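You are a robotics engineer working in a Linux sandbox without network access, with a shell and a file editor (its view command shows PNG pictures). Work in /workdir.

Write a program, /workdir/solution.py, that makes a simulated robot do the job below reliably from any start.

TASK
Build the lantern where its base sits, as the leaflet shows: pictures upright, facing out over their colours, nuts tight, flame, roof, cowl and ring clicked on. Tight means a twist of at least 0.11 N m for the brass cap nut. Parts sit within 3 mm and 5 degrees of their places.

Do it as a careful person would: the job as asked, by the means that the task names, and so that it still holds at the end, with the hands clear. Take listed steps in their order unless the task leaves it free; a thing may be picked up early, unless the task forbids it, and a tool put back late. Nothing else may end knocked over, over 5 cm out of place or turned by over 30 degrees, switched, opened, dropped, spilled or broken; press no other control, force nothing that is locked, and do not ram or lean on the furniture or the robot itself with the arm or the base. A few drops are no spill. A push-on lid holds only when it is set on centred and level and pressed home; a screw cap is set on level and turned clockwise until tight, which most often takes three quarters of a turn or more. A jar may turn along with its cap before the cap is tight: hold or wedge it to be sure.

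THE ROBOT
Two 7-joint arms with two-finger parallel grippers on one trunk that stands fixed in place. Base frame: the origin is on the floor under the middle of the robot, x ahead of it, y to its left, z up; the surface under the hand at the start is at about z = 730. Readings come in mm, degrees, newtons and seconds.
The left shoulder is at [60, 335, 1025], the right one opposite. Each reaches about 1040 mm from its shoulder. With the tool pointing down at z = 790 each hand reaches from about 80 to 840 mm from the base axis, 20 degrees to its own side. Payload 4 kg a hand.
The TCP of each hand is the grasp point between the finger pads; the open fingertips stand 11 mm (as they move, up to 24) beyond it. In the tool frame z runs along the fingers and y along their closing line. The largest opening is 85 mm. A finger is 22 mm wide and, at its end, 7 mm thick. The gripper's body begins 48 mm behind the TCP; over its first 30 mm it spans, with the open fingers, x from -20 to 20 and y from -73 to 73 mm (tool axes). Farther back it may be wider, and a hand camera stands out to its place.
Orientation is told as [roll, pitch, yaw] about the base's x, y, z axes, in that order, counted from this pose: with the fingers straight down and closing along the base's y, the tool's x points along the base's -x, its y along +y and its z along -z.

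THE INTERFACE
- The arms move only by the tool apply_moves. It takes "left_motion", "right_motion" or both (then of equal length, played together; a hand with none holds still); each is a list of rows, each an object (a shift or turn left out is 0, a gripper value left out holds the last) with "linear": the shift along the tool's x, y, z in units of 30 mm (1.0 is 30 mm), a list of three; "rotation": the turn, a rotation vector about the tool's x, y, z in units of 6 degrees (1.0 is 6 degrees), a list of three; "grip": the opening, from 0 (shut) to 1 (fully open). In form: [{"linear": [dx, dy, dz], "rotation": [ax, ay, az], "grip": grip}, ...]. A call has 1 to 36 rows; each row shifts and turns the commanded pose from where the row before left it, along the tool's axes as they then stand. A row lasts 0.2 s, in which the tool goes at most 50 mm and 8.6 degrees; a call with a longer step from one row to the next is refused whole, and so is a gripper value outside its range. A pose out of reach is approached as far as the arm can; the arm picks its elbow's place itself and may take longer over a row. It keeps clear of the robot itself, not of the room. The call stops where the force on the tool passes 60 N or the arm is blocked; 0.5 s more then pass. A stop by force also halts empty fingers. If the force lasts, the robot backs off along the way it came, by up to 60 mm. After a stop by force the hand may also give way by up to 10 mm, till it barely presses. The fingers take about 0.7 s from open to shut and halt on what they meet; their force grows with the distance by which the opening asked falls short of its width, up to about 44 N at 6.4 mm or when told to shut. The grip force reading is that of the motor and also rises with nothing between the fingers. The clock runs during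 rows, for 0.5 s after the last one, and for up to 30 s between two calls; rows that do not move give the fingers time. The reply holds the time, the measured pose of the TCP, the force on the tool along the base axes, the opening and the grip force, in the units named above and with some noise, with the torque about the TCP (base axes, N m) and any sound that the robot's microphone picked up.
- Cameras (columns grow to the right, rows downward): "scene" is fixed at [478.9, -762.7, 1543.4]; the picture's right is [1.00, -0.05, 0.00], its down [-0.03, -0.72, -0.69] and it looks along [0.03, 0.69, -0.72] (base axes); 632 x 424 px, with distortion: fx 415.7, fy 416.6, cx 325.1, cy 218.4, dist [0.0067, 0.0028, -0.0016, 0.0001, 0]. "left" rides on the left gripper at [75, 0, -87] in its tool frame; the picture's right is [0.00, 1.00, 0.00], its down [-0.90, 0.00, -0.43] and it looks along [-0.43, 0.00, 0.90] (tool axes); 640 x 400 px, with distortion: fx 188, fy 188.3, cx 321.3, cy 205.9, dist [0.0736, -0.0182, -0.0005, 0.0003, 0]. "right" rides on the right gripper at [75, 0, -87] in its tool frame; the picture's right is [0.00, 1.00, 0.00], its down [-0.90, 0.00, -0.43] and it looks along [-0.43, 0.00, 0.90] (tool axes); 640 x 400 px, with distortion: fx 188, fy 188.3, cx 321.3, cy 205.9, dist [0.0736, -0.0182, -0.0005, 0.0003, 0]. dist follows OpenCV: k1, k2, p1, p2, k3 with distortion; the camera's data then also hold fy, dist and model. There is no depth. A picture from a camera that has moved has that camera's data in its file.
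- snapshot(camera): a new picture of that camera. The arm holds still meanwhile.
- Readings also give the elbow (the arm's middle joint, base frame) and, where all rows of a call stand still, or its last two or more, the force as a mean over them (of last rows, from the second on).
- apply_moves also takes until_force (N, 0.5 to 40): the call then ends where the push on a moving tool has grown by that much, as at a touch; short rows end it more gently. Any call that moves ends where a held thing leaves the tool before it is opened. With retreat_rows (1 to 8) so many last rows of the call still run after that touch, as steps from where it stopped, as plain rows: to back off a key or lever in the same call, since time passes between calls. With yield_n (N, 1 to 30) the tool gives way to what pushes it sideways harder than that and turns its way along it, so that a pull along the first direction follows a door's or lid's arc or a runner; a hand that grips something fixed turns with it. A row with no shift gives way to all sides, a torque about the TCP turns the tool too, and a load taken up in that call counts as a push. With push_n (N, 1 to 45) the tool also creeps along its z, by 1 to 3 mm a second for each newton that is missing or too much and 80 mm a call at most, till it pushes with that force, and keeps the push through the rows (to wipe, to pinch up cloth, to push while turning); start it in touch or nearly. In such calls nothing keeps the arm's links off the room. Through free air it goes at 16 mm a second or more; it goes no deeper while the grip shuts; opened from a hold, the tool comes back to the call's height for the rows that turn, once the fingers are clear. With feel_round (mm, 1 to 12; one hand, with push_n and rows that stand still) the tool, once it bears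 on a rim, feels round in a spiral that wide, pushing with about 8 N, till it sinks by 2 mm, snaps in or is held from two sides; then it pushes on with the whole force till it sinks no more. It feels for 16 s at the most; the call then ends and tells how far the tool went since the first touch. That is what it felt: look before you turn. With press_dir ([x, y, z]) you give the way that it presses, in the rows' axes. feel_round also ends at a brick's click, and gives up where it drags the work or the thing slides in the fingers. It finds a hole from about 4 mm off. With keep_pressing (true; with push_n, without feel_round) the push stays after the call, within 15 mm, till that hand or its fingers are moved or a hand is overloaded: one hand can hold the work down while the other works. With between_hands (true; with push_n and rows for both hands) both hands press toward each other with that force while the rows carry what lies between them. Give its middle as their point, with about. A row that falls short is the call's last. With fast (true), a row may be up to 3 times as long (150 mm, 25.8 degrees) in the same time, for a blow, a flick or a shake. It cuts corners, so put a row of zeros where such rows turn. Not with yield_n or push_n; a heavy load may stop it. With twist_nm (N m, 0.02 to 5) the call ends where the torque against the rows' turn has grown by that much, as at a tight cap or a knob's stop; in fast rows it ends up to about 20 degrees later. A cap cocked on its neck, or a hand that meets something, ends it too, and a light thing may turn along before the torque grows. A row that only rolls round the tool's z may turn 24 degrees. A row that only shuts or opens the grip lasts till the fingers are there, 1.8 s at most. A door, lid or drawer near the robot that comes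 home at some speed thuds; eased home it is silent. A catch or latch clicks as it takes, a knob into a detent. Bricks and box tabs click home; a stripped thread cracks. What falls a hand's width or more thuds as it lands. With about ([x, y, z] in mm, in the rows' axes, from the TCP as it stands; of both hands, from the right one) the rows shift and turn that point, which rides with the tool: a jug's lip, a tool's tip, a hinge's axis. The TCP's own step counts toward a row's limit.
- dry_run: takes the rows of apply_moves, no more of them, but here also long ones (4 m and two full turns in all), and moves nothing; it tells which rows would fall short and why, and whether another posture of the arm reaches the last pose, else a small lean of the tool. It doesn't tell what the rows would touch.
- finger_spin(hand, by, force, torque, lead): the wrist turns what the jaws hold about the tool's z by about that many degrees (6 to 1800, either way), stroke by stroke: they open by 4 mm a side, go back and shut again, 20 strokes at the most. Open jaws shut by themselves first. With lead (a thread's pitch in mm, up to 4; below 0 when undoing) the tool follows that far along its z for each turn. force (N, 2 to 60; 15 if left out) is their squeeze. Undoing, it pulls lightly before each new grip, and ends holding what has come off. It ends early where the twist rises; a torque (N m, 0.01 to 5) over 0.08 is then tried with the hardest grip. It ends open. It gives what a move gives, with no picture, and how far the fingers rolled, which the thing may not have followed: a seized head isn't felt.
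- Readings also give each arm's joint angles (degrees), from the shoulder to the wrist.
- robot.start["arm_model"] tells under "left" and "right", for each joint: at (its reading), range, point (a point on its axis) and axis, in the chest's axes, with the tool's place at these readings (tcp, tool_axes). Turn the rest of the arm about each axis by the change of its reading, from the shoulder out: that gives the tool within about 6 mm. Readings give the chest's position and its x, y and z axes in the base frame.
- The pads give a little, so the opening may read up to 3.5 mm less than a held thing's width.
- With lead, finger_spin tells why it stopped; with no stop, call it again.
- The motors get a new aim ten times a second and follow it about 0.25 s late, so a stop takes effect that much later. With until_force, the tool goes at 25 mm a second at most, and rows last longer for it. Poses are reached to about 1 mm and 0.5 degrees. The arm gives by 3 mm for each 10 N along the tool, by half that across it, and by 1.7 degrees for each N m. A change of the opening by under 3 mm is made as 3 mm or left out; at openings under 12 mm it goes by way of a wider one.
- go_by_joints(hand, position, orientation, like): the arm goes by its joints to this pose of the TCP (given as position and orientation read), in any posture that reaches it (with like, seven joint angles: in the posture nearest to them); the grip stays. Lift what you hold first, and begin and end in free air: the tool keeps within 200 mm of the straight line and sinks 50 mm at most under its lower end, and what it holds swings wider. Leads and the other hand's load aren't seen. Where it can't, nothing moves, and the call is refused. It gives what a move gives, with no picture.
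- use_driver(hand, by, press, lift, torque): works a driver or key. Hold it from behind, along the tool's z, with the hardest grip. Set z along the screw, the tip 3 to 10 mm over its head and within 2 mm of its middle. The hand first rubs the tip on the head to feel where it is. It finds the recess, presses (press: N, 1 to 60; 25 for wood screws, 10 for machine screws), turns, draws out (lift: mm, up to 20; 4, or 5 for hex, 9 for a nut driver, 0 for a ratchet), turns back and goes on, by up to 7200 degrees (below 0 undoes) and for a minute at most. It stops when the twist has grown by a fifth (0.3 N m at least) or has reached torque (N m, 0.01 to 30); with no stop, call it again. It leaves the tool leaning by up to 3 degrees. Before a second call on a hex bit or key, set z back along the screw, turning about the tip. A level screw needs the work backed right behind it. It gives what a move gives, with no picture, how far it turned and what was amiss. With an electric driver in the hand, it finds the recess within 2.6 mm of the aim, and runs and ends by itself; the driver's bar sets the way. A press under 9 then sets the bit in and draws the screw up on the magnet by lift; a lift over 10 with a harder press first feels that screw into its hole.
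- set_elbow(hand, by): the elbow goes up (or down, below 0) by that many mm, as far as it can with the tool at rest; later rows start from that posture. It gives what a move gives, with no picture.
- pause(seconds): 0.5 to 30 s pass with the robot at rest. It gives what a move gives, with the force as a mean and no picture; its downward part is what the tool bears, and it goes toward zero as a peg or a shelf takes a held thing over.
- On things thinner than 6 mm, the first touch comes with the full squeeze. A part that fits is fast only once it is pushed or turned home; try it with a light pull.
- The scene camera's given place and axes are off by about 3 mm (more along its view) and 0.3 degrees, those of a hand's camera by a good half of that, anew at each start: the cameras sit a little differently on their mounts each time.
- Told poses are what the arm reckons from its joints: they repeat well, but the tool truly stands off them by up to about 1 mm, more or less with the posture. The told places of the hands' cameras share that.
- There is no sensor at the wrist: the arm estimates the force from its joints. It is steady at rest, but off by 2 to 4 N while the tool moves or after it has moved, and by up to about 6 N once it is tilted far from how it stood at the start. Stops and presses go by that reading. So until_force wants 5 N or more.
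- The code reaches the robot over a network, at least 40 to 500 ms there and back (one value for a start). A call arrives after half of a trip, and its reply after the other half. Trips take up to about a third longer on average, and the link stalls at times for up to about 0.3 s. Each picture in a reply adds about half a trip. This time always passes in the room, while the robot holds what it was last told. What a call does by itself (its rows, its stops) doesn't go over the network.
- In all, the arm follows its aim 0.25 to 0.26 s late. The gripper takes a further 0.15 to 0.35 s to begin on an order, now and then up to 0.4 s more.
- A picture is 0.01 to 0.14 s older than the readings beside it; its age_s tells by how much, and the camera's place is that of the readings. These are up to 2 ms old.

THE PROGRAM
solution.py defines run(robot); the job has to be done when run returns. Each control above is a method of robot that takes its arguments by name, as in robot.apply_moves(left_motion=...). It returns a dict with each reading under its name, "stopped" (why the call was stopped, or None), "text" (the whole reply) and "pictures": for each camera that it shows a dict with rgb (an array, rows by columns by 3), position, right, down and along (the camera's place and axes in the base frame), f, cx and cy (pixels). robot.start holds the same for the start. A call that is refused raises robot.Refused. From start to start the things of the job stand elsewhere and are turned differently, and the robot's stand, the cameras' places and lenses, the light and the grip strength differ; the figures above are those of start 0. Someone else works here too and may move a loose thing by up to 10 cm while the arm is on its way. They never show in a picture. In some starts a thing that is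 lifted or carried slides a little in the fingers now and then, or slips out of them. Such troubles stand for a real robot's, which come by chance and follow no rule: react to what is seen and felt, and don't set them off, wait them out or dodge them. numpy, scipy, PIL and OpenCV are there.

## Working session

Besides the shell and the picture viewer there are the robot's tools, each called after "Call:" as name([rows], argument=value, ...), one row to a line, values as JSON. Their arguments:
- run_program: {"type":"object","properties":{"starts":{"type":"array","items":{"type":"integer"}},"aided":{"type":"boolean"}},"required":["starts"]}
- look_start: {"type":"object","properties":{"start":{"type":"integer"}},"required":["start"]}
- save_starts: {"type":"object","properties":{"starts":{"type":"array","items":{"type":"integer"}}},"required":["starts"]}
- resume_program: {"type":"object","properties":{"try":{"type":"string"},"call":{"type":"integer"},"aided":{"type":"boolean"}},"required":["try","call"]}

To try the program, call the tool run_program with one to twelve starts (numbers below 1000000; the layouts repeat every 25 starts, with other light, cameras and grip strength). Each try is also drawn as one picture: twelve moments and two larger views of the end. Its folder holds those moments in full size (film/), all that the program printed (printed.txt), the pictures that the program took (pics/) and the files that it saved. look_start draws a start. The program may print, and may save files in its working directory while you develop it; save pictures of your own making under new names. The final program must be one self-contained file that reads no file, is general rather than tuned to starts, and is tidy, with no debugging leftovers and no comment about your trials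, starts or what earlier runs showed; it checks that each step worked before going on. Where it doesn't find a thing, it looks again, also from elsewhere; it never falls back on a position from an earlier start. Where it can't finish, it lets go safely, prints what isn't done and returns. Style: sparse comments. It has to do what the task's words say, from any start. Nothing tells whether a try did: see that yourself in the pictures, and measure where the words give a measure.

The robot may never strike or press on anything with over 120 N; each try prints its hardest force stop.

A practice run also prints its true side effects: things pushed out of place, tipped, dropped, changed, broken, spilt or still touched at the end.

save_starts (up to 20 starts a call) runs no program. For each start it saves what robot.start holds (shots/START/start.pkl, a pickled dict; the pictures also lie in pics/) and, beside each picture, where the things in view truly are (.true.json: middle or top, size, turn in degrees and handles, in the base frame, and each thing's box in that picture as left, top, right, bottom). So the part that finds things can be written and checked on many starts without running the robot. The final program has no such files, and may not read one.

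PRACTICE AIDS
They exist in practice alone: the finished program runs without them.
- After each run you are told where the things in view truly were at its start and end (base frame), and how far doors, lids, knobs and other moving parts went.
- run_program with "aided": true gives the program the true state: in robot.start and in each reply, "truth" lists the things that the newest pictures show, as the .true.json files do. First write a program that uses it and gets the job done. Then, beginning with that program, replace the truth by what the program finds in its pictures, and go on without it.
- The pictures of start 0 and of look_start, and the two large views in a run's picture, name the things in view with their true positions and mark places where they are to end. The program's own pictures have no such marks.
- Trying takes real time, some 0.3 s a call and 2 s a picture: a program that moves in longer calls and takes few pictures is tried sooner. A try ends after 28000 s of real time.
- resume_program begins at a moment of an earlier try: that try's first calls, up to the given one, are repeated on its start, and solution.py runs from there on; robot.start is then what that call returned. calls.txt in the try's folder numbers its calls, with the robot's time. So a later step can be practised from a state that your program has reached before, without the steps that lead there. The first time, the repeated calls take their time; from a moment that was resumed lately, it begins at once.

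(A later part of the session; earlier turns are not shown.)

```bash
cd /workdir && cat src/h_*.py
```

```text
# ---------------------------------------------------------------- building

TABLE_HEIGHT = 730.0
# Places of the left hand over the base, with yaw and lean; the right hand mirrors them.
CALIBRATION_TOUR = [((-10, 70, 180), 90, 10), ((-85, 10, 180), 180, 0), ((-20, 0, 180), 180, 25), ((-20, -40, 180), 270, -25)]
SURVEY_TOURS = {'left': [((-190, 110, 180), 90, 0), ((-200, 260, 180), 90, 10), ((-100, 400, 180), 120, 15),
                         ((60, 240, 190), 180, 30), ((80, 60, 190), 180, 35)],
                'right': [((80, -130, 180), 180, 35), ((30, -450, 160), 180, 20), ((-130, -450, 160), 180, 10),
                          ((-190, -300, 160), 270, 0), ((-190, -130, 170), 270, 0)]}
SEARCH_ORDER = (FRAME, ROOF, POST, CUP, COWL, BATTERY, FLAME, BODY, RING, NUT)
SEARCH_OFFSETS = [(0, 0, 0), (50, 60, -10), (-30, -70, 0)]
RETRY_OFFSETS = [(0, 0), (0, 0), (0, 0.7), (0, -0.7), (1, 0), (-1, 0), (0, 1.4), (0, -1.4)]


class Builder:
    def __init__(self, robot):
        self.robot = robot
        self.arms = [Arm(robot, 'left'), Arm(robot, 'right')]
        self.scene = None

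    def other(self, arm):
        return self.arms[arm is self.arms[0]]

    def space(self, arm, extra=()):
        return Space(self.scene, [*self.scene.known(arm.part), self.other(arm).hand, *extra])

    def move(self, arm, goal, gap=None):
        space = self.space(arm)
        path = space.route(arm, goal, gap or arm.gap)
        if not arm.manages(path):
            for roll in 0, -50, 50:
                if arm.manages(way_up := space.route(arm, arm.aloft(arm.aim @ turn(roll * Z)), arm.gap)):
                    break
            arm.follow(way_up)
            arm.unfold(arm.aloft(goal))
            path = space.route(arm, goal, gap or arm.gap)
        arm.follow(path, gap)

    def take_station(self, arm, poses, space):
        """Moves the open hand to the first of the poses that it has a plain way to; tells whether there was one."""
        for pose in itertools.islice(poses, 15):
            with contextlib.suppress(NoWay):
                path = space.route(arm, pose, FULL_GAP)
                if arm.strain(np.array(path)).max() < 2.5 + arm.strain(path[0]) and arm.manages(path):
                    arm.follow(path, FULL_GAP)
                    return True
        return False

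    def park(self, arm):
        if apart(arm.aim, arm.rest)[0] > 20:
            self.move(arm, arm.rest)
        if arm.tangled:
            arm.unfold(arm.rest)

    def call_up(self, arm):
        self.park(self.other(arm))
        if arm.tangled:
            self.park(arm)

    def look_from(self, arm, pose):
        self.move(arm, arm.eased(pose), FULL_GAP)
        return arm.look()

    # ------------------------------------------------------------ looking

    def find_site(self):
        for ahead, aside in (420, -120), (340, 40), (520, -60):
            for arm in self.arms:
                arm.unfold(tool_pose(arm.shoulder + (ahead, aside * arm.sign, -10), 180, 15))
            views = [arm.look() for arm in self.arms]
            site = find_base(views, TABLE_HEIGHT - TABLE)
            if site is not None:
                return site
        raise Mishap('the base is not in sight')

    def calibrate(self, arm):
        self.call_up(arm)
        for rise in 0, 15, 30:
            middle = self.scene.site[:3, 3] + rise * Z
            views = [self.look_from(arm, tool_pose(middle + np.multiply(place, (1, arm.sign, 1)), yaw * arm.sign, lean))
                     for place, yaw, lean in CALIBRATION_TOUR]
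            guesses = [self.scene.site, find_base(views[1:3], self.scene.site[2, 3])]
            arm.mount, site, support = max((calibrate(views, guess) for guess in guesses if guess is not None),
                                           key=lambda result: result[2])
            if support > 0.55:
                board = carry(site, plane(BOARD_LOW, BOARD_HIGH, 10, BOARD))
                arm.grey = np.median(np.vstack([sample(v.tint, v.project(board))[v.shows(board)] for v in views]), 0)
                return site, views
        raise Mishap(f'the {arm.side} camera does not make out the base')

    def tour(self, arm, offset=0, extra=()):
        self.call_up(arm)
        views = []
        for place, yaw, lean in [*SURVEY_TOURS[arm.side], *extra]:
            pose = tool_pose(carry(self.scene.site, place) + offset, yaw, lean)
            while self.space(arm).room(hand_shape(FULL_GAP), arm.eased(pose)) < ROOMY:
                pose = shift(-10, 0, 15) @ pose
            views.append(self.look_from(arm, pose))
        return views

    def survey(self):
        """Finds the base, calibrates both cameras on it and finds the parts."""
        self.scene, views, sites = Scene(self.find_site()), [], []
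        for arm in self.arms:
            site, seen = self.calibrate(arm)
            sites.append(site)
            views += seen + self.tour(arm)
        site = shift(np.mean(sites, 0)[:3, 3]) @ turn(bearing(np.mean(sites, 0)[:3, 0]) * Z)
        for arm, own in zip(self.arms, sites):
            arm.bias = site[:3, 3] - own[:3, 3]
            arm.aim = arm.pose
        self.scene = Scene(site)
        for offset in SEARCH_OFFSETS[::-1]:
            if self.scene.sort_panels(views):
                break
            views += self.tour(self.arms[0], offset)
        else:
            raise Mishap('the pictures on the panels cannot be made out')
        self.discover(views)

    def discover(self, views, kinds=SEARCH_ORDER):
        for kind in kinds:
            missing = [part for part in self.scene.parts if part.shape is kind and part.pose is None]
            if missing:
                self.scene.discover(missing, views)

    def search(self, part):
        for offset in SEARCH_OFFSETS:
            views = []
            for arm in self.arms:
                views += self.tour(arm, offset, [((x, 50 * arm.sign, 210), 180, lean) for x, lean in [(-190, 10), (20, 30)]])
            self.discover(views)
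            if part.pose is not None:
                return
        raise Lost(f'the {part.name} is nowhere in sight')

    def inspect(self, part, wary=False):
        """Pictures of a part from different sides: close ones, or wary ones from outside all that it may stand in."""
        radius, views = part.shape.radius, []
        targets = circle(60 if wary else 0.6 * radius, part.centre, 99)[0]
        zone = Thing(Shape(cylinder(170, TABLE, min(2 * radius, 125))), shift(*part.centre[:2], self.scene.site[2, 3]))
        through = [part, zone] if wary else [part]
        for arm in sorted(self.arms, key=lambda arm: norm(arm.shoulder - part.centre)):
            for slant in (45, 45, 10)[len(views):]:
                self.call_up(arm)
                space = self.space(arm, through[1:])
                lines = [part.centre - view.eye for view in views]
                poses = space.viewpoints(
                    arm, targets, through, (170 if wary else 100) + radius, slant, lines + edgewise(part),
                    lambda pose: np.inf if any(angle(part.centre - carry(pose, CAMERA_AT), line) < 15 for line in lines) else 0)
                if not self.take_station(arm, poses, space):
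                    break
                views.append(arm.look())
        if not views:
            raise Mishap(f'no camera gets near the {part.name}')
        return views

    def track_down(self, part):
        """Looks for a part round where it was last known to be, and then everywhere."""
        if part.pose is not None:
            views = self.inspect(part, wary=True)
            score, pose = self.scene.trace(part, views, 190) if part.shape in BOXES else (0, None)
            if score < 0.47 and part.shape is not PANEL:
                score, pose = self.scene.recognise(part, views, part.spot)
                part.pose = pose if score > 0.6 else None
                self.discover(views, [part.shape])
            else:
                part.pose = pose
        if part.pose is None:
            self.search(part)

    def locate(self, part):
        """Makes sure of a loose part's pose, searching for it if it is not where it was."""
        for _ in range(3):
            if part.astray or part.pose is None:
                self.track_down(part)
            score, pose = self.scene.examine(part, self.inspect(part))
            part.astray = score < 0.42
            if not part.astray:
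                part.pose = max(pose @ part.shape.flips, key=lambda pose: pose[2, 2])
                part.inspected = True
                return
        raise Mishap(f'the {part.name} cannot be made out')

    def sight(self, arm, helper):
        """Measures the held part and its mates in the same pictures; returns its seat as the mates truly stand."""
        arm.come_to_rest()
        part, views = arm.part, [hand.look() for hand in (arm, helper) if hand]
        things = self.scene.known(None, part.seat[:3, 3], 200) + [Thing(finger_shape(round(arm.gap)), arm.pose)]
        for view in views:
            self.scene.anchor(view, part.mates, things)
        for mate in part.mates:
            mate.pose = fit(mate.shape, mate.seat, views, (0.8, 0.8, 0.4, 0.5, 0.5, 2.5), 2.5,
                            others=[thing for thing in things if thing is not mate])[0]
        tool, others = shift(views[0].offset) @ arm.pose, [thing for thing in things if thing is not part]
        pads = shift(carry(tool, (fingertip(arm.gap) - 10) * Z)) @ turn((bearing(tool[:3, 1]) - 90) * Z)
        arm.hold = inverse(tool) @ fit_held(part.shape, tool @ arm.hold, views, others, pads)
        part.pose = arm.pose @ arm.hold
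        return shift(-views[0].offset) @ true_seat(part)

    # ------------------------------------------------------------ handling

    def plan(self, part, things=None):
        """A transfer of the part straight to its seat, or None."""
        if part.pose[2, 2] < 0.8:
            return None
        space = Space(self.scene, things or self.scene.known(part))
        goals = [part.seat @ repeat for repeat in part.shape.repeats]
        return plan_transfer(self.arms, part, goals, space, part.sunk, part.entry)

    def pick(self, part, transfer):
        arm, kind = transfer.arm, part.shape
        part.tried.append(part.pose @ transfer.grip)
        self.call_up(arm)
        ready = arm.eased(withdrawn(part.pose @ transfer.grip, 45))
        self.move(arm, ready, transfer.opening)
        view, others, part.certain = arm.look(), self.scene.known(part, part.centre, 150), False
        if len(visible_edges(view, kind, part.pose, others)[0]) > 30:
            pose, support = fit(kind, part.pose, [view], (2, 2, 0.2, 0.5, 0.5, 3), 3.5, others=others)
            if support < 0.2:
                raise Mishap(f'the {part.name} has moved')
            part.pose = pose
        part.origin, tool = part.pose, part.pose @ transfer.grip
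        arm.follow([withdrawn(tool, 28)], step=10)
        if not self.take_hold(arm, tool, transfer.thickness, transfer.width - transfer.thickness):
            arm.set_gap(transfer.opening)
            arm.follow([ready], step=15)
            raise Mishap(f'the fingers missed the {part.name}')
        missed = local(arm.pose, tool[:3, 3]) * (1, 0, 1)
        arm.part, arm.hold = part, shift(missed) @ inverse(transfer.lifted)
        self.lift(arm)

    def take_hold(self, arm, tool, width, skew=0):
        """Feels down to the tool pose and shuts the fingers; tells whether they hold something of this width."""
        arm.width = width
        if not arm.approach(tool):
            return False
        arm.set_gap(0)
        return abs(arm.gap - width - skew) < min(3.2, width / 2) + skew

    def lift(self, arm):
        """Draws the held part straight up, clear of its stand or its seat."""
        part, tool = arm.part, arm.aim
        across, up = np.split(local(part.seat, part.pose[:3, 3]), [2])
        height = max(part.entry + 5 - up[0], 5) if norm(across) < 10 else 25
        if norm(across) < 10 and not arm.feel(raised(tool, height), 5, 12):
            raise Mishap(f'the {part.name} is stuck')
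        way, space = [withdrawn(tool, height), arm.eased(withdrawn(tool, height + 20))], self.space(arm)
        while len(way) < 8 and space.room(part.shape, way[-1] @ arm.hold) < 1:
            way.append(arm.eased(raised(way[-1], 15)))
        arm.follow(way, step=12)

    def release(self, arm):
        arm.part = None
        arm.set_gap(arm.width + 10)
        arm.follow([arm.eased(withdrawn(arm.aim, height)) for height in (20, 45)], step=12)

    def put_down(self, arm, goal):
        part, tool = arm.part, goal @ inverse(arm.hold)
        if part.shape is PANEL or norm(local(self.scene.site, goal[:3, 3])[:2] - PEGS, axis=1).min() < 3:
            part.origin = goal
            with part.bound_for(goal, RACK_HEIGHT if part.shape is PANEL else PEG_HEIGHT):
                return self.insert(arm)
        self.move(arm, arm.eased(raised(tool, 42)))
        if arm.feel(raised(tool, 4), 5):
            arm.feel(raised(tool, -0.5), 1)
        arm.follow([arm.pose])
        self.release(arm)

    def post_helper(self, arm):
        """Brings the free hand's camera to where it sees the held part and its mates from the side."""
        helper, part = self.other(arm), arm.part
        wide, _, high = part.shape.corners.max(0)
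        targets = carry(part.pose, [(x * wide, 0, z) for x in (-0.8, 0, 0.8) for z in (-20, 0, high / 3, high / 1.5)])
        lowered = Thing(arm.hand.shape, part.seat @ inverse(arm.hold))
        space = Space(self.scene, self.scene.known() + [arm.hand, lowered])
        bones = cKDTree(np.vstack([arm.bones(arm.pose), arm.bones(lowered.pose)]))

        def crowding(pose):
            berth = bones.query(helper.bones(pose))[0].min()
            return np.inf if berth < 160 else max(220 - berth, 0) / 40

        poses = space.viewpoints(helper, targets, [part, lowered], 110 + 0.6 * part.shape.radius, 65,
                                 [part.centre - carry(arm.pose, CAMERA_AT)] + edgewise(part), crowding)
        return helper if self.take_station(helper, poses, space) else None

    def lower(self, arm, seat):
        """Slides the held part down to its seat; returns how far above that it stops."""
        legs = [(arm.part.entry - 17, 1.2), (10, 5)] if arm.part.guided else []
        for height, step in legs + [(-14, 1.3)]:
            descent = (arm.aim @ arm.hold)[2, 3] - seat[2, 3] - height
            if descent > 0.5 and not arm.feel(raised(arm.aim, -descent), step):
                break
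        return arm.part.pose[2, 3] - seat[2, 3]

    def insert(self, arm):
        part = arm.part

        def over(seat, height):
            return raised(seat, part.entry + height) @ inverse(arm.hold)

        self.move(arm, arm.eased(over(true_seat(part), 30)))
        helper = self.post_helper(arm)
        for offset in RETRY_OFFSETS:
            seat = self.sight(arm, helper)
            aimed = over(seat @ shift(*offset, 0), 2.5)
            if not arm.approach(aimed, arm.hold[:3, 3]):
                arm.follow([raised(arm.pose, 10)] * 2)
                arm.approach(raised(aimed, arm.pose[2, 3] - aimed[2, 3] - 7), arm.hold[:3, 3])
            proud = self.lower(arm, seat)
            if proud > 3 and part.shape is not PANEL:
                arm.feel_round()
                proud = self.lower(arm, seat)
            if 3 < proud < 25:
                proud = self.lower(arm, self.sight(arm, helper))
            if proud < (25 if part.guided else 3.5):
                self.release(arm)
                views = [hand.look() for hand in (arm, helper) if hand] if proud < 3.5 else self.inspect(part)
                return self.confirm(part, part.seat, views)
            arm.feel(raised(arm.pose, max(part.entry + 7 - proud, 7)), 5, 12)
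        raise Mishap(f'the {part.name} does not go home')

    def confirm(self, part, seat, views):
        """Checks in pictures that a part that was let go sits in its seat."""
        guesses = [(raised(seat, proud), (1.5, 1.5, 2, 1.5, 1.5, 3), proud / 500) for proud in range(0, 1 + 24 * part.guided, 4)]
        part.pose, support = best_fit(part.shape, guesses, views, self.scene.known(part, part.centre, 200))
        if support < 0.3 or norm(carry(seat, part.shape.centre) - part.centre) > 5:
            raise Mishap(f'the {part.name} is not seen in its seat')
        part.pose = seat

    def grip_seated(self, part, width, height):
        """Grips a seated part with the fingertips at this height on it, as upright as an arm can; returns that arm."""
        options = []
        for arm, lean in itertools.product(self.arms, range(-20, 21)):
            tools = part.pose @ part.shape.repeats @ backed(tool_pose((height + abs(lean) / 5) * Z, 0, lean), fingertip(width))
            costs = abs(lean) + effort(arm, tools, 3) + np.abs(arm.posture(tools)[2]) / 200
            options.append((costs.min(), arm, tools[costs.argmin()]))
        _, arm, tool = min(options, key=lambda option: option[0])
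        self.call_up(arm)
        self.move(arm, arm.eased(raised(tool, 45)), width + 12)
        arm.follow([arm.eased(raised(tool, 25))], step=10)
        if not self.take_hold(arm, tool, width):
            self.release(arm)
            part.placed = False
            raise Mishap(f'the {part.name} is not in its seat')
        return arm

    def press(self, part):
        if not any('snap' in arm.sounds for arm in self.arms):
            arm = self.grip_seated(part, part.knob[0], part.knob[1] + 1.5)
            arm.bear_down()
            self.release(arm)
            if 'snap' not in arm.sounds:
                part.placed = False
                raise Mishap(f'the {part.name} did not click')
        for arm in self.arms:
            arm.sounds = ''

    def tighten(self, nut):
        arm = self.grip_seated(nut, NUT.pinch.width, 3)
        for _ in range(7):
            arm.call('finger_spin', hand=arm.side, by=1500, force=20, torque=0.16, lead=PITCH / 2)
            slipped_at = re.findall(r'at about ([\d.]+) N m', arm.reply['text'])
            tight = 'rose to the torque' in arm.reply['text'] or any(float(twist) >= 0.13 for twist in slipped_at)
            if tight or arm.gap < arm.width:
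                break
        self.release(arm)
        nut.pose = raised(nut.seat, -THREAD)
        if not tight:
            raise Mishap('a cap nut is not tight yet')
        self.confirm(nut, nut.pose, [arm.look()])

    def recover(self):
        """Puts back what a hand still holds and brings both hands clear."""
        for arm in sorted(self.arms, key=lambda arm: arm.part is not None):
            if arm.part:
                self.lift(arm)
                self.put_down(arm, arm.part.origin)
            try:
                self.park(arm)
            except Mishap:
                arm.feel(arm.eased(raised(backed(arm.aim, 30), 30)), 5, 15)
                self.park(arm)

    def fallen(self, part):
        """Where to look first for a part that has slipped out."""
        for pose in part.origin, part.seat:
            if norm((part.centre - carry(pose, part.shape.centre))[:2]) < 15:
                return pose
        back = 40 * unit((part.origin - part.pose)[:3, 3] * (1, 1, 0))
        return self.scene.laid(part.shape, shift(-part.pose[:3, 3]) @ part.pose, part.centre + back)

    def set_aside(self, part):
        space, options = Space(self.scene, self.scene.known(part)), []
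        for part.pose in part.pose @ part.shape.flips:
            if transfer := plan_detour(self.arms, part, space):
                options.append((transfer, part.pose))
        if not options:
            raise Mishap(f'the {part.name} cannot be reached')
        transfer, part.pose = min(options, key=lambda option: option[0].cost)
        self.pick(part, transfer)
        self.put_down(transfer.arm, transfer.goal)

    def clear_ahead(self, part):
        """Moves a part out while it can be had, if the lantern would hem it in by the time it is due."""
        def cost(things):
            transfer = self.plan(part, things) or plan_detour(self.arms, part, Space(self.scene, things))
            return transfer.cost if transfer else np.inf

        if part.pose is None or norm(local(self.scene.site, part.centre) - 50 * X) > 200:
            return
        if not part.inspected:
            self.locate(part)
        index = self.scene.parts.index(part)
        built = [Thing(earlier.shape, earlier.seat) for earlier in self.scene.parts[:index]]
        left = [later for later in self.scene.parts[index + 1:] if later.pose is not None]
        if cost(self.scene.jig + built + left) > max(cost(self.scene.known(part)) + 0.2, 3):
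            self.locate(part)
            if plan_detour(self.arms, part, Space(self.scene, self.scene.known(part))):
                self.set_aside(part)

    def install(self, part):
        while not part.placed:
            if not part.certain:
                self.locate(part)
            if not part.knob and any(np.less(apart(part.pose, part.seat @ r), (2, 8)).all() for r in part.shape.repeats):
                part.placed = True
            elif transfer := self.plan(part):
                part.seat = transfer.goal
                self.pick(part, transfer)
                self.insert(transfer.arm)
                part.placed = True
            elif part.detours < 6:
                part.detours += 1
                self.set_aside(part)
            else:
                raise Lost(f'the {part.name} offers no grip')
        if part.shape is NUT:
            self.tighten(part)
        if part.knob:
            self.press(part)
        part.done = True

    def persist(self, step, part, tries=12):
        for attempt in range(tries):
            try:
                if attempt:
                    self.recover()
                return step(part)
            except Mishap as mishap:
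                print(f'Trouble: {mishap}.')
                if isinstance(mishap, Slipped):
                    part.pose, part.astray = self.fallen(part), True
                    part.tried.clear()
        raise Lost(f'the {part.name} could not be fitted')

    def build(self):
        self.survey()
        parts = self.scene.parts
        for previous, part in zip(parts[-1:] + parts, parts):
            if part.shape in (CUP, POST, PANEL) and previous.shape is not part.shape:
                for late in parts:
                    if late.shape in (NUT, COWL, RING):
                        self.persist(self.clear_ahead, late)
            self.persist(self.install, part)

    def stand_back(self):
        """Ends with both hands empty and clear; a part that cannot be put back is set down where it is."""
        for attempt in range(4 if self.scene else 0):
            try:
                for arm in self.arms:
                    if arm.part and attempt > 1:
                        arm.feel(raised(arm.aim, -300), 5)
                        self.release(arm)
                return self.recover()
            except Mishap as mishap:
                print(f'Trouble: {mishap}.')


def edgewise(part):
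    """Sight lines along which a standing panel shows little of itself."""
    return [np.cross(part.pose[:3, 1], Z)] * 4 if part.shape is PANEL and abs(part.pose[2, 1]) < 0.4 else []


def true_seat(part):
    """The part's seat, moved as its mates stand off theirs where it meets them."""
    if not part.mates:
        return part.seat
    mouth = raised(part.seat, part.entry)
    nominal = np.array([np.clip(local(mouth, mate.seat[:3, 3]), -46, 46) * X for mate in part.mates])
    actual = np.array([carry(inverse(mouth) @ mate.pose @ inverse(mate.seat) @ mouth, point)
                       for mate, point in zip(part.mates, nominal)])
    skew = np.degrees(actual[:, 1] @ nominal[:, 0] / (nominal[:, 0] @ nominal[:, 0] + 1))
    return part.seat @ shift(*actual.mean(0)[:2], 0) @ turn(skew * Z)


def run(robot):
    builder = Builder(robot)
    try:
        builder.build()
    except (Mishap, Lost) as trouble:
        print(f'Stopped: {trouble}.')
    builder.stand_back()
    left = [part.name for part in builder.scene.parts if not part.done] if builder.scene else ['everything']
    print('Not done: ' + ', '.join(left) + '.' if left else 'The lantern is built.')
```

```bash
cd /workdir && cat dev/log.py exp/drop.py exp/x22.py tools/ev.sh tools/w.sh tools/mk.sh; cat tools/dev.py tools/ed.py
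```

```text
# ================================================================ development logging (not in the final program)
import os, pickle, time, traceback, sys
np.set_printoptions(precision=1, suppress=True, linewidth=200)
_T0 = time.time(); _LOG = open('log.txt', 'w'); _say = print
_START = int(os.getcwd().split('start')[-1]) if 'start' in os.getcwd() else -1
_S = {'b': None, 'n': 0, 't': 0, 'stack': [], 'truth': []}
def print(*a):
    _say('%6.1f' % _S['t'], *a, file=_LOG, flush=True)
_KN = {id(v): k for k, v in list(globals().items()) if isinstance(v, Kind)}
def _pz(pose): return '%s t%.1f@%.0f' % (pose[:3, 3], angle(pose[:3, 2], Z), bearing(pose[:3, 2]))
def _truth(part):
    tt = [t for t in _S['truth'] or [] if part.name in t['name'] and 'centre' in t]
    if not tt or part.pose is None: return ''
    t = min(tt, key=lambda t: norm(t['centre'] - part.centre))
    return 'TRUE-est %s tilt %s/%.1f yaw %s' % (t['centre'] - part.centre, t.get('tilt'), angle(part.pose[:3, 2], Z), t.get('yaw'))
_call = Arm.call
class _Stop(BaseException): pass
LIMIT, REAL = 3900, 7000
def _logged_call(self, control, **k):
    before = self.reply
    if _S['t'] > LIMIT or time.time() - _T0 > REAL: raise _Stop()
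    try:
        return _call(self, control, **k)
    finally:
        r, h = self.reply, self.side
        if r is not before:
            old, _S['t'], _S['truth'] = _S['truth'] or [], r['time'], r.get('truth')
            held = [a.part.name for a in _S['b'].arms if a.part]
            for a, b in zip(old, _S['truth'] or []):
                if a['name'] == b['name'] and not any(n in a['name'] for n in held) and norm(np.subtract(a['centre'], b['centre'])) > 4: print('MOVED', a['name'], a['centre'], b['centre'], b.get('tilt'), '/'.join(_S['stack']))
            ex = [l for l in r['text'].split('\n') if l and not l.startswith(('time', 'left_', 'right_', 'chest', 'left joints', 'right joints'))]
            rows = k.get(h + '_motion', [])
            o = {a: b for a, b in k.items() if a not in (h + '_motion', 'press_dir', 'position', 'orientation', 'like', 'hand')}
            print('   ', h[0], '/'.join(_S['stack'][-1:]), len(rows) or control, o or '', self.pose[:3, 3], np.array(r[h + '_orientation']), 'F', np.array(r[h + '_contact_force']),
                  'M', r[h + '_moment'], 'g', r[h + '_finger_gap'], r[h + '_grasp_force'], 'q', np.round(r[h + '_joint angles']).astype(int), *ex)
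Arm.call = _logged_call
def _look(self):
    r = self.robot.snapshot(camera=self.side); p = dict(r['pictures'][self.side]); v = View(p, self)
    _S['truth'] = r.get('truth'); _S['n'] += 1; v.n = _S['n']; sc = _S['b'].scene
    p['rgb'] = cv2.imencode('.png', p['rgb'], [cv2.IMWRITE_PNG_COMPRESSION, 1])[1]
    os.makedirs('v', exist_ok=True)
    pickle.dump(dict(picture=p, side=self.side, pose=self.pose, gap=self.gap, bias=self.bias, mount=self.mount, grey=self.grey, truth=r.get('truth'), tag=list(_S['stack']),
                     site=sc and sc.site, poses=sc and [q.pose for q in sc.parts], seats=sc and [q.seat for q in sc.parts], time=_S['t'],
                     arms=[(a.pose, a.gap, a.part and sc.parts.index(a.part), a.hold) for a in _S['b'].arms]), open('v/%d.pkl' % v.n, 'wb'))
    print('    look', v.n, self.side[0], '/'.join(_S['stack']))
    return v
Arm.look = _look
_fit = fit
def fit(shape, pose, views, *a, **k):
    out = _fit(shape, pose, views, *a, **k)
    if _S['stack'] and _S['stack'][-1] not in ('recognise', 'held', 'best', 'trace'):
        print('  fit', _KN.get(id(shape)), [v.n for v in views], 'sup %.2f' % out[1], 'd', out[0][:3, 3] - pose[:3, 3], 'rot', rotation_vector(out[0] @ inverse(pose)), '->', _pz(out[0]), 'off', *[v.offset for v in views if v.offset.any()])
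        pickle.dump((_KN.get(id(shape)), [(v.n, v.pose) for v in views], pose, out, list(_S['stack'])), open('fits.pkl', 'ab'))
    return out
_held = fit_held
def fit_held(shape, pose, views, *a):
    _S['stack'].append('held'); t0 = time.process_time()
    try: out = _held(shape, pose, views, *a)
    finally: _S['stack'].pop()
    sup = _fit(shape, out, views, [0.01] * 6, 1, others=a[0])[1]
    print('  held', _KN.get(id(shape)), [v.n for v in views], 'sup %.2f' % sup, 'd', out[:3, 3] - pose[:3, 3], 'rot', rotation_vector(out @ inverse(pose)), 'off', *[v.offset for v in views], 'cpu %.0f' % (time.process_time() - t0))
    pickle.dump((_KN.get(id(shape)), [(v.n, v.pose) for v in views], pose, (out, sup), list(_S['stack'])), open('fits.pkl', 'ab'))
    return out
_best = best_fit
def best_fit(kind, guesses, views, *a):
    if _S['stack'][-1] in ('held', 'trace'): return _best(kind, guesses, views, *a)
    _S['stack'].append('best')
    try: out = _best(kind, guesses, views, *a)
    finally: _S['stack'].pop()
    pose = guesses[0][0]
    print('  fit', _KN.get(id(kind)), [v.n for v in views], 'sup %.2f' % out[1], 'd', out[0][:3, 3] - pose[:3, 3], 'rot', rotation_vector(out[0] @ inverse(pose)))
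    pickle.dump((_KN.get(id(kind)), [(v.n, v.pose) for v in views], pose, out, list(_S['stack'])), open('fits.pkl', 'ab'))
    return out
def _wrap(cls, name, after=None):
    if not hasattr(cls, name): return
    f = getattr(cls, name)
    def g(self, *a, **k):
        _S['stack'].append(name); t0 = time.process_time()
        try:
            out = f(self, *a, **k)
        finally:
            _S['stack'].pop()
        if after: after(self, out, time.process_time() - t0, *a, **k)
        return out
    setattr(cls, name, g)
def _rec(self, out, dt, part, views, spot, *a, **k):
    print('  recognise', part.name, [v.n for v in views], spot, k or '', 'score %.2f' % out[0], carry(out[1], part.shape.centre), 'tilt %.0f' % angle(out[1][:3, 2], Z), 'cpu %.0f' % dt)
    pickle.dump((_KN.get(id(part.shape)), [(v.n, v.pose) for v in views], spot, out[::-1], _S['stack'] + ['recognise']), open('fits.pkl', 'ab'))
def _surv(self, out, dt):
    print('SITE', _pz(self.scene.site), 'yaw %.2f' % bearing(self.scene.site[:3, 0]), [(a.bias, a.mount[:3, 3]) for a in self.arms], 'cpu %.0f' % dt)
    pickle.dump([p.pose for p in self.scene.parts], open('found.pkl', 'wb'))
    for p in self.scene.parts: print('FOUND', p.name, None if p.pose is None else '%s %.0f' % (p.centre, angle(p.pose[:3, 2], Z)))
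def _pick(self, out, dt, part, t):
    print('PICKED', part.name, t.arm.side, 'cost %.1f' % t.cost, 'width', t.width, 'open', t.opening, 'lean %.0f->%.0f' % (angle((part.origin @ t.grip)[:3, 2], -Z), angle((t.goal @ t.grip)[:3, 2], -Z)), _truth(part))
def _sight(self, out, dt, arm, *a, **k):
    print('SIGHT', arm.part.name, 'part', _pz(arm.part.pose), 'seat', _pz(out), 'yaw %.1f/%.1f' % (bearing(arm.part.pose[:3, 0]), bearing(out[:3, 0])), _truth(arm.part))
_wrap(Scene, 'trace', lambda s, o, dt, part, views, w: print('  trace', part.name, [v.n for v in views], w, 'score %.2f' % o[0], carry(o[1], part.shape.centre), 'tilt %.0f yaw %.0f normal %.0f' % (angle(o[1][:3, 2], Z), bearing(-o[1][:3, 0]), angle(o[1][:3, 1], Z)), 'cpu %.0f' % dt))
_wrap(Scene, 'recognise', _rec); _wrap(Builder, 'survey', _surv); _wrap(Builder, 'pick', _pick); _wrap(Builder, 'sight', _sight)
_wrap(Builder, 'locate', lambda s, o, dt, part, *a: print('LOCATED', part.name, part.centre, 'cpu %.0f' % dt, _truth(part)))
_wrap(Builder, 'lower', lambda s, o, dt, arm, *a: print('LOWERED', arm.part.name, 'proud %.1f' % o, _truth(arm.part)))
_wrap(Builder, 'install', lambda s, o, dt, part: print('DONE', part.name, 'real %d' % (time.time() - _T0), _truth(part)))
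_wrap(Arm, 'bear_down'); _wrap(Arm, 'unfold', lambda s, o, dt, *a: print('UNFOLDED', s.side, '/'.join(_S['stack'])))
def _manages(self, poses):
    t0 = time.time(); rows = rows_through([self.aim] + poses[:-1:1 + len(poses) // 35] + poses[-1:])
    text = self.robot.dry_run(**{self.side + '_motion': rows})['text']; _S['dry'] = _S.get('dry', 0) + time.time() - t0
    if 'fall short' in text: print('SHORT', self.side, '/'.join(_S['stack']), len(rows), text[-170:], 'real %d' % _S['dry'])
    return 'fall short' not in text
Arm.manages = _manages
for _n in 'calibrate tour search track_down inspect release put_down post_helper insert tighten recover set_aside park move lift confirm press grip_seated'.split(): _wrap(Builder, _n)
_persist = Builder.persist
TRIES = 6
def _go_on(self, step, part, **k):
    try:
        return _persist(self, step, part, TRIES)
    except Exception as e:
        print('GAVE UP', part.name, e if isinstance(e, (Mishap, Lost)) else traceback.format_exc()); _say('GAVE UP', part.name)
        _S['fails'] = _S.get('fails', 0) + 1
        if _S['fails'] > GO_ON: raise _Stop()
        try: self.recover()
        except Mishap as m:
            print('recover failed', m)
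            for a in self.arms:
                a.part = None; a.aim = a.pose; a.set_gap(a.gap + 12); a.follow([a.eased(raised(a.aim, max(0, 1000 - a.aim[2, 3])))])
GO_ON = 1
Builder.persist = _go_on
_init = Builder.__init__
def _new(self, robot):
    _S['b'] = self; _init(self, robot)
Builder.__init__ = _new
_run = run
def run(robot):
    try: _run(robot)
    except _Stop: _say('GUARD')
    except Exception as e:
        print(traceback.format_exc()); _say('CRASH', repr(e)[:100])

_DROP = {'row': None}
_send = Arm.send
def _dropping(self, rows, **k):
    if _DROP['row'] is not None and self.part and _S['stack'][-2:] in (['insert', 'move'], ['put_down', 'move']):
        n, _DROP['row'] = min(_DROP['row'], len(rows) - 1), None
        rows = [dict(r) for r in rows[:n + 3]]; rows[n]['grip'] = (self.gap + 7) / 85
        part, self.part = self.part, None
        _send(self, rows); self.aim = self.pose; part.pose = self.pose @ self.hold
        _send(self, [{'grip': 0}]); print('DROPPED', part.name, 'row', n, self.pose[:3, 3], _truth(part))
        raise Slipped(f'the {part.name} slipped out')
    return _send(self, rows, **k)
Arm.send = _dropping

def _exp(self):
    global LIMIT, TRIES, GO_ON, REAL
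    LIMIT, TRIES, GO_ON, REAL = 2600, 4, 9, 2400
    rs = np.random.RandomState(_START)
    self.survey(); P = self.scene.parts
    if _START % 3:
        for i, p in enumerate(P[4:12]):
            if i >= 4 or i == _START % 4: _DROP['row'] = rs.randint(0, 9)
            self.persist(self.install, p)
            if not p.done and p.shape is POST: return
        return
    def fetch(p):
        for _ in range(7):
            if not p.certain: self.locate(p)
            if t := self.plan(p):
                self.pick(p, t)
                if _DROP['row'] is not None: self.insert(t.arm)
                self.put_down(t.arm, p.origin); print('DONE', p.name); return
            p.detours += 1; self.set_aside(p)
        raise Lost('no grip')
    for i in [0, 1, 2, 3, 17, 18, 19, 12, 13]:
        _DROP['row'] = rs.randint(0, 9)
        self.persist(fetch, P[i])
Builder.build = _exp
#!/bin/bash
# ev.sh RUN START [T0 T1]: events
awk -v a=${3:-0} -v b=${4:-99999} '$1+0>=a && $1+0<=b' /workdir/runs/0$1_start$2/log.txt | grep -E "${P:-PICKED|Trouble|GAVE|DONE|CLICK|LOWERED|Traceback|Stopped|Not done}" | sed -E 's/ +/ /g; s/\[ /[/g; s/ \]/]/g; s/ yaw [-0-9.]+$//; s/TRUE-est/T/; s/real [0-9]+//' | cut -c1-${C:-110}
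#!/bin/bash
# w.sh RUN START T0 T1 [cols]: log window without joint angles
awk -v a=$3 -v b=$4 '$1+0>=a && $1+0<=b' /workdir/runs/0$1_start$2/log.txt | sed -E 's/ q \[[^]]*\]//; s/  +/ /g; s/\[ /[/g; s/ \]/]/g; s/stopped: the force on the tool changed/FORCE/; s/\{.until_force.: ([0-9]+)\}/uf\1/' | if [ -z "$M" ]; then sed -E 's/ M \[[^]]*\]//'; else cat; fi | grep -v " look " | cut -c1-${5:-190}
#!/bin/bash
cd /workdir; cat src/*.py dev/log.py "$@" > solution.py; python -m py_compile solution.py && wc -l solution.py
import sys,glob; sys.path.insert(0,'/workdir/tools')
from cam import pk,tile,show,crop,proj,start,ortho,onz,tri
import pickle,os
try: os.remove('/tmp/m.png')
except OSError: pass
for f in sorted(glob.glob('/workdir/src/*.py')): exec(compile(open(f).read(),f,'exec'))
np.set_printoptions(precision=2,suppress=True,linewidth=150)
from cal0 import adj
CAL=pickle.load(open('/workdir/tools/cal_start0.pkl','rb'))
def pic0(run,n):
    p=pk(run,n)
    if 'pictures' in p: side,p=list(p['pictures'].items())[0]; p['side']=side
    return adj(p,CAL[p['side']])
def dots(p,P,centre,half,size=450,col=(255,0,0)):
    im,M=crop(p,centre,half,size); im=im.copy()
    if len(P):
        for u,v in proj(p,P)@M[:,:2].T+M[:,2]:
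            if abs(u)<5000 and abs(v)<5000: cv2.circle(im,(int(u*16),int(v*16)),14,col,-1,cv2.LINE_AA,4)
    return im[::-1,::-1].copy()
def vis(p,shape,pose):
    eye=local(pose,p['position']); P,T=shape.contour(eye); k=~shape.hides(eye,P,-0.15)
    return carry(pose,P[k]),T[k]@pose[:3,:3].T
def rpy(pos,o):
    T=shift(pos); T[:3,:3]=Rotation.from_euler('xyz',o,degrees=True).as_matrix(); return T@DOWN
class FakeArm:
    def __init__(s): s.bias=np.zeros(3); s.mount=np.eye(4)
Y0={1:-100,23:-100,7:-50,8:-50,2:50,4:50,5:50,9:50,19:100,22:100}
SURV=[1,2,4,5,6,8,9,10,12,19,22,23]
def mkview(p,arms):
    if p['side']=='scene': v=View(p)
    else:
        a=arms[p['side']]; a.pose=shift(p['tool'][0]+a.bias); a.pose[:3,:3]=p['tool'][1]; a.gap=p['gap']; v=View(p,a)
    v.truth=p.get('truth'); return v
def survey(s):
    arms={'left':FakeArm(),'right':FakeArm()}; V={}
    for f in sorted(glob.glob(f'/workdir/runs/01[02]_start{s}/*.pkl')): V[f.split('/')[-1][:-4]]=mkview(pickle.load(open(f,'rb')),arms)
    return arms,V
def vdots(v,P,centre,half,size=300,col=(255,0,0),im=None):
    u=v.project(np.array(centre,float)); s=size/(2*half*v.scale(centre)); M=np.array([[s,0,size/2-s*u[0]],[0,s,size/2-s*u[1]]])
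    im=cv2.warpAffine(np.clip(v.rgb if im is None else im,0,255).astype(np.uint8),M,(size,size),flags=cv2.INTER_CUBIC)
    if len(P):
        for a,b in v.project(P)@M[:,:2].T+M[:,2]:
            if abs(a)<5000 and abs(b)<5000: cv2.circle(im,(int(a*16),int(b*16)),13,col,-1,cv2.LINE_AA,4)
    return im[::-1,::-1].copy()
def vdraw(v,shape,pose,size=300,half=None,**k):
    return vdots(v,carry(pose,visible_edges(v,shape,pose,**k)[0]),carry(pose,shape.centre),half or shape.radius*1.5,size)
def calibrated(s):
    arms,V=survey(s); site=shift(660,-25+Y0.get(s,0),759)
    for side,a in arms.items():
        a.mount,a.site,a.sup=calibrate([v for n,v in V.items() if n[:2]=='c'+side[0]],site@nudge(np.array([1.5,-1.5,0,0,0,1]))); a.bias=site[:3,3]-a.site[:3,3]
    return arms,V,site
def truths(V):
    out={}
    for v in V.values():
        for t in v.truth or []:
            if not any(k[0]==t['name'] and norm(np.subtract(k[1],t['centre']))<12 for k in out): out[t['name'],tuple(t['centre'])]=t
    return list(out.values())
NAMES={'cup':CUP,'body':BODY,'battery':BATTERY,'flame':FLAME,'cowl':COWL,'ring':RING,'nut':NUT,'roof':ROOF}
def mkscene(s):
    arms,V,site=calibrated(s); sc=Scene(site); hv=[v for v in V.values() if v.arm]
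    P=carry(site,plane(BOARD_LOW,BOARD_HIGH,10,BOARD).reshape(-1,3))
    for a in arms.values(): a.grey=np.median(np.vstack([sample(v.tint,v.project(P))[v.shows(P)] for v in hv if v.arm is a]),0)
    sc.sort_panels(hv)
    return arms,V,hv,sc
KINDS={k:v for k,v in globals().items() if isinstance(v,Kind)}
def rview(run,s,n,pose=None):
    d=pickle.load(open(f'/workdir/runs/{run:03d}_start{s}/v/{n}.pkl','rb')); a=FakeArm()
    a.pose,a.gap,a.bias,a.mount,a.grey,a.side=d['pose'],d['gap'],d['bias'],d['mount'],d['grey'],d['side']
    if 'survey' in d['tag']:
        fs=sorted(glob.glob(f'/workdir/runs/{run:03d}_start{s}/v/*.pkl'),key=lambda f:int(f.split('/')[-1][:-4]))
        e=next(e for e in (pickle.load(open(f,'rb')) for f in fs[n:]) if e['side']==a.side and 'survey' not in e['tag'])
        a.pose=shift(e['bias']-a.bias)@a.pose; a.bias,a.mount,a.grey=e['bias'],e['mount'],e['grey']; d['site']=e['site']
    p=dict(d['picture']); p['rgb']=cv2.imdecode(p['rgb'],1); v=View(p,a); v.d=d; v.n=n; v.truth=d['truth']
    if pose is not None: v.offset=pose[:3,3]-v.pose[:3,3]
    return v
def rscene(v):
    sc=Scene(v.d['site'])
    for p,a,b in zip(sc.parts,v.d['poses'],v.d['seats']): p.pose,p.seat=a,b
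    return sc
def rfits(run,s):
    f=open(f'/workdir/runs/{run:03d}_start{s}/fits.pkl','rb'); out=[]
    try:
        while True: out.append(pickle.load(f))
    except EOFError: return out
def label(im,t):
    im=np.ascontiguousarray(im); cv2.putText(im,t,(3,13),0,0.45,(0,0,0),3); cv2.putText(im,t,(3,13),0,0.45,(255,255,0),1); return im
def sub(f,*pairs):
    f='/workdir/'+f; s=open(f).read()
    for a,b in zip(pairs[::2],pairs[1::2]):
        assert s.count(a)==1,(s.count(a),a)
        s=s.replace(a,b)
    open(f,'w').write(s)
def between(f,a,b,new):
    "replace from the start of a up to the start of b (None: end of file)"
    f='/workdir/'+f; s=open(f).read(); assert s.count(a)==1,(s.count(a),a)
    i=s.index(a); j=len(s) if b is None else s.index(b,i+1)
    open(f,'w').write(s[:i]+new+s[j:])
```

```bash
cd /workdir && ls runs | grep 022; C=170 tools/ev.sh 22 508 | tail -70
```

```text
022_start500
022_start501
022_start502
022_start503
022_start504
022_start505
022_start506
022_start507
022_start508
022_start509
022_start510
022_start511
 151.8 PICKED post right cost 2.0 width 20 open 38 lean 27->27 T [1.3 0.5 1.2] tilt 0/0.1
 156.2 Trouble: the post slipped out.
 244.4 PICKED post left cost 9.5 width 20 open 38 lean 18->18 T [1.2 0.3 0.3] tilt 88/88.7
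 315.0 PICKED post right cost 2.4 width 20 open 38 lean 28->63 T [0. 1. 0.2] tilt 90/90.7
 369.7 PICKED post right cost 1.0 width 20 open 38 lean 18->18 T [-0. 0.3 -0.] tilt 0/0.2
 405.0 LOWERED post proud 0.2 T [-0. 0.4 0.8] tilt 1/0.3
 408.2 DONE post  T [0.2 0.6 0.8] tilt 0/0.0
 428.4 PICKED post left cost 1.3 width 20 open 38 lean 27->27 T [0.1 0.2 0.6] tilt 0/0.5
 459.7 LOWERED post proud 0.4 T [0.4 0.2 0.6] tilt 0/0.1
 462.8 DONE post  T [0.2 -0.4 0.8] tilt 0/0.0
 481.7 PICKED post left cost 1.4 width 20 open 38 lean 27->27 T [0.3 0.5 0.9] tilt 0/0.4
 506.8 LOWERED post proud 132.7 T [-0.2 -0.7 0.3] tilt 0/0.4
 527.7 LOWERED post proud 0.5 T [-0.4 -0. 0.5] tilt 0/0.5
 530.8 DONE post  T [1.2 -0.4 0.8] tilt 0/0.0
 551.8 PICKED post left cost 0.9 width 20 open 38 lean 18->18 T [0.8 0.3 0.9] tilt 0/0.3
 585.9 LOWERED post proud 0.0 T [0.5 -0.1 0.9] tilt 0/0.2
 589.0 DONE post  T [0.2 -0.4 0.8] tilt 0/0.0
 610.8 PICKED flower panel left cost 1.3 width 3 open 21 lean 18->18 T [-0.1 0.7 0.8] tilt 0/0.2
 615.4 Trouble: the flower panel slipped out.
 724.0 PICKED flower panel right cost 8.0 width 10 open 18 lean 46->48 T [-8.4 2.8 -4.1] tilt 51/52.9
 749.1 LOWERED flower panel proud 18.4 T [-0.4 -0.5 1.5] tilt 0/0.2
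 760.2 LOWERED flower panel proud -0.6 T [-0.2 -0.5 1.5] tilt 0/0.3
 890.4 PICKED flower panel left cost 2.6 width 6 open 24 lean 3->0 T [98.8 19.6 -122.1] tilt 2/2.9
 914.0 LOWERED flower panel proud 11.5 T [9.7 1.4 -11.5] tilt 10/1.7
 919.1 LOWERED flower panel proud -11.6 T [11.5 0.5 11.5] tilt 10/3.3
 923.4 Trouble: the flower panel is not seen in its seat.
 983.5 Trouble: the fingers missed the flower panel.
1042.1 Trouble: the fingers missed the flower panel.
1042.1 GAVE UP flower panel the flower panel could not be fitted
1058.1 Trouble: the fingers missed the wave panel.
1104.1 PICKED wave panel left cost 3.5 width 3 open 21 lean 36->36 T [-0.2 -0.8 0.6] tilt 4/3.7
1107.7 Trouble: the wave panel slipped out.
1203.9 PICKED wave panel left cost 8.0 width 8 open 26 lean 54->60 T [-9.9 1.5 -2.6] tilt 75/67.5
1230.0 LOWERED wave panel proud 0.0 T [-0.3 1.2 0.7] tilt 0/0.2
1282.8 PICKED wave panel left cost 2.9 width 3 open 21 lean 36->36 T [-0.8 0.5 1.] tilt 0/0.1
1321.4 LOWERED wave panel proud 1.2 T [0. -0.7 0.6] tilt 1/0.6
1324.9 DONE wave panel  T [4.2 -1.4 0.8] tilt 5/0.0
1338.5 Trouble: the sun panel has moved.
```

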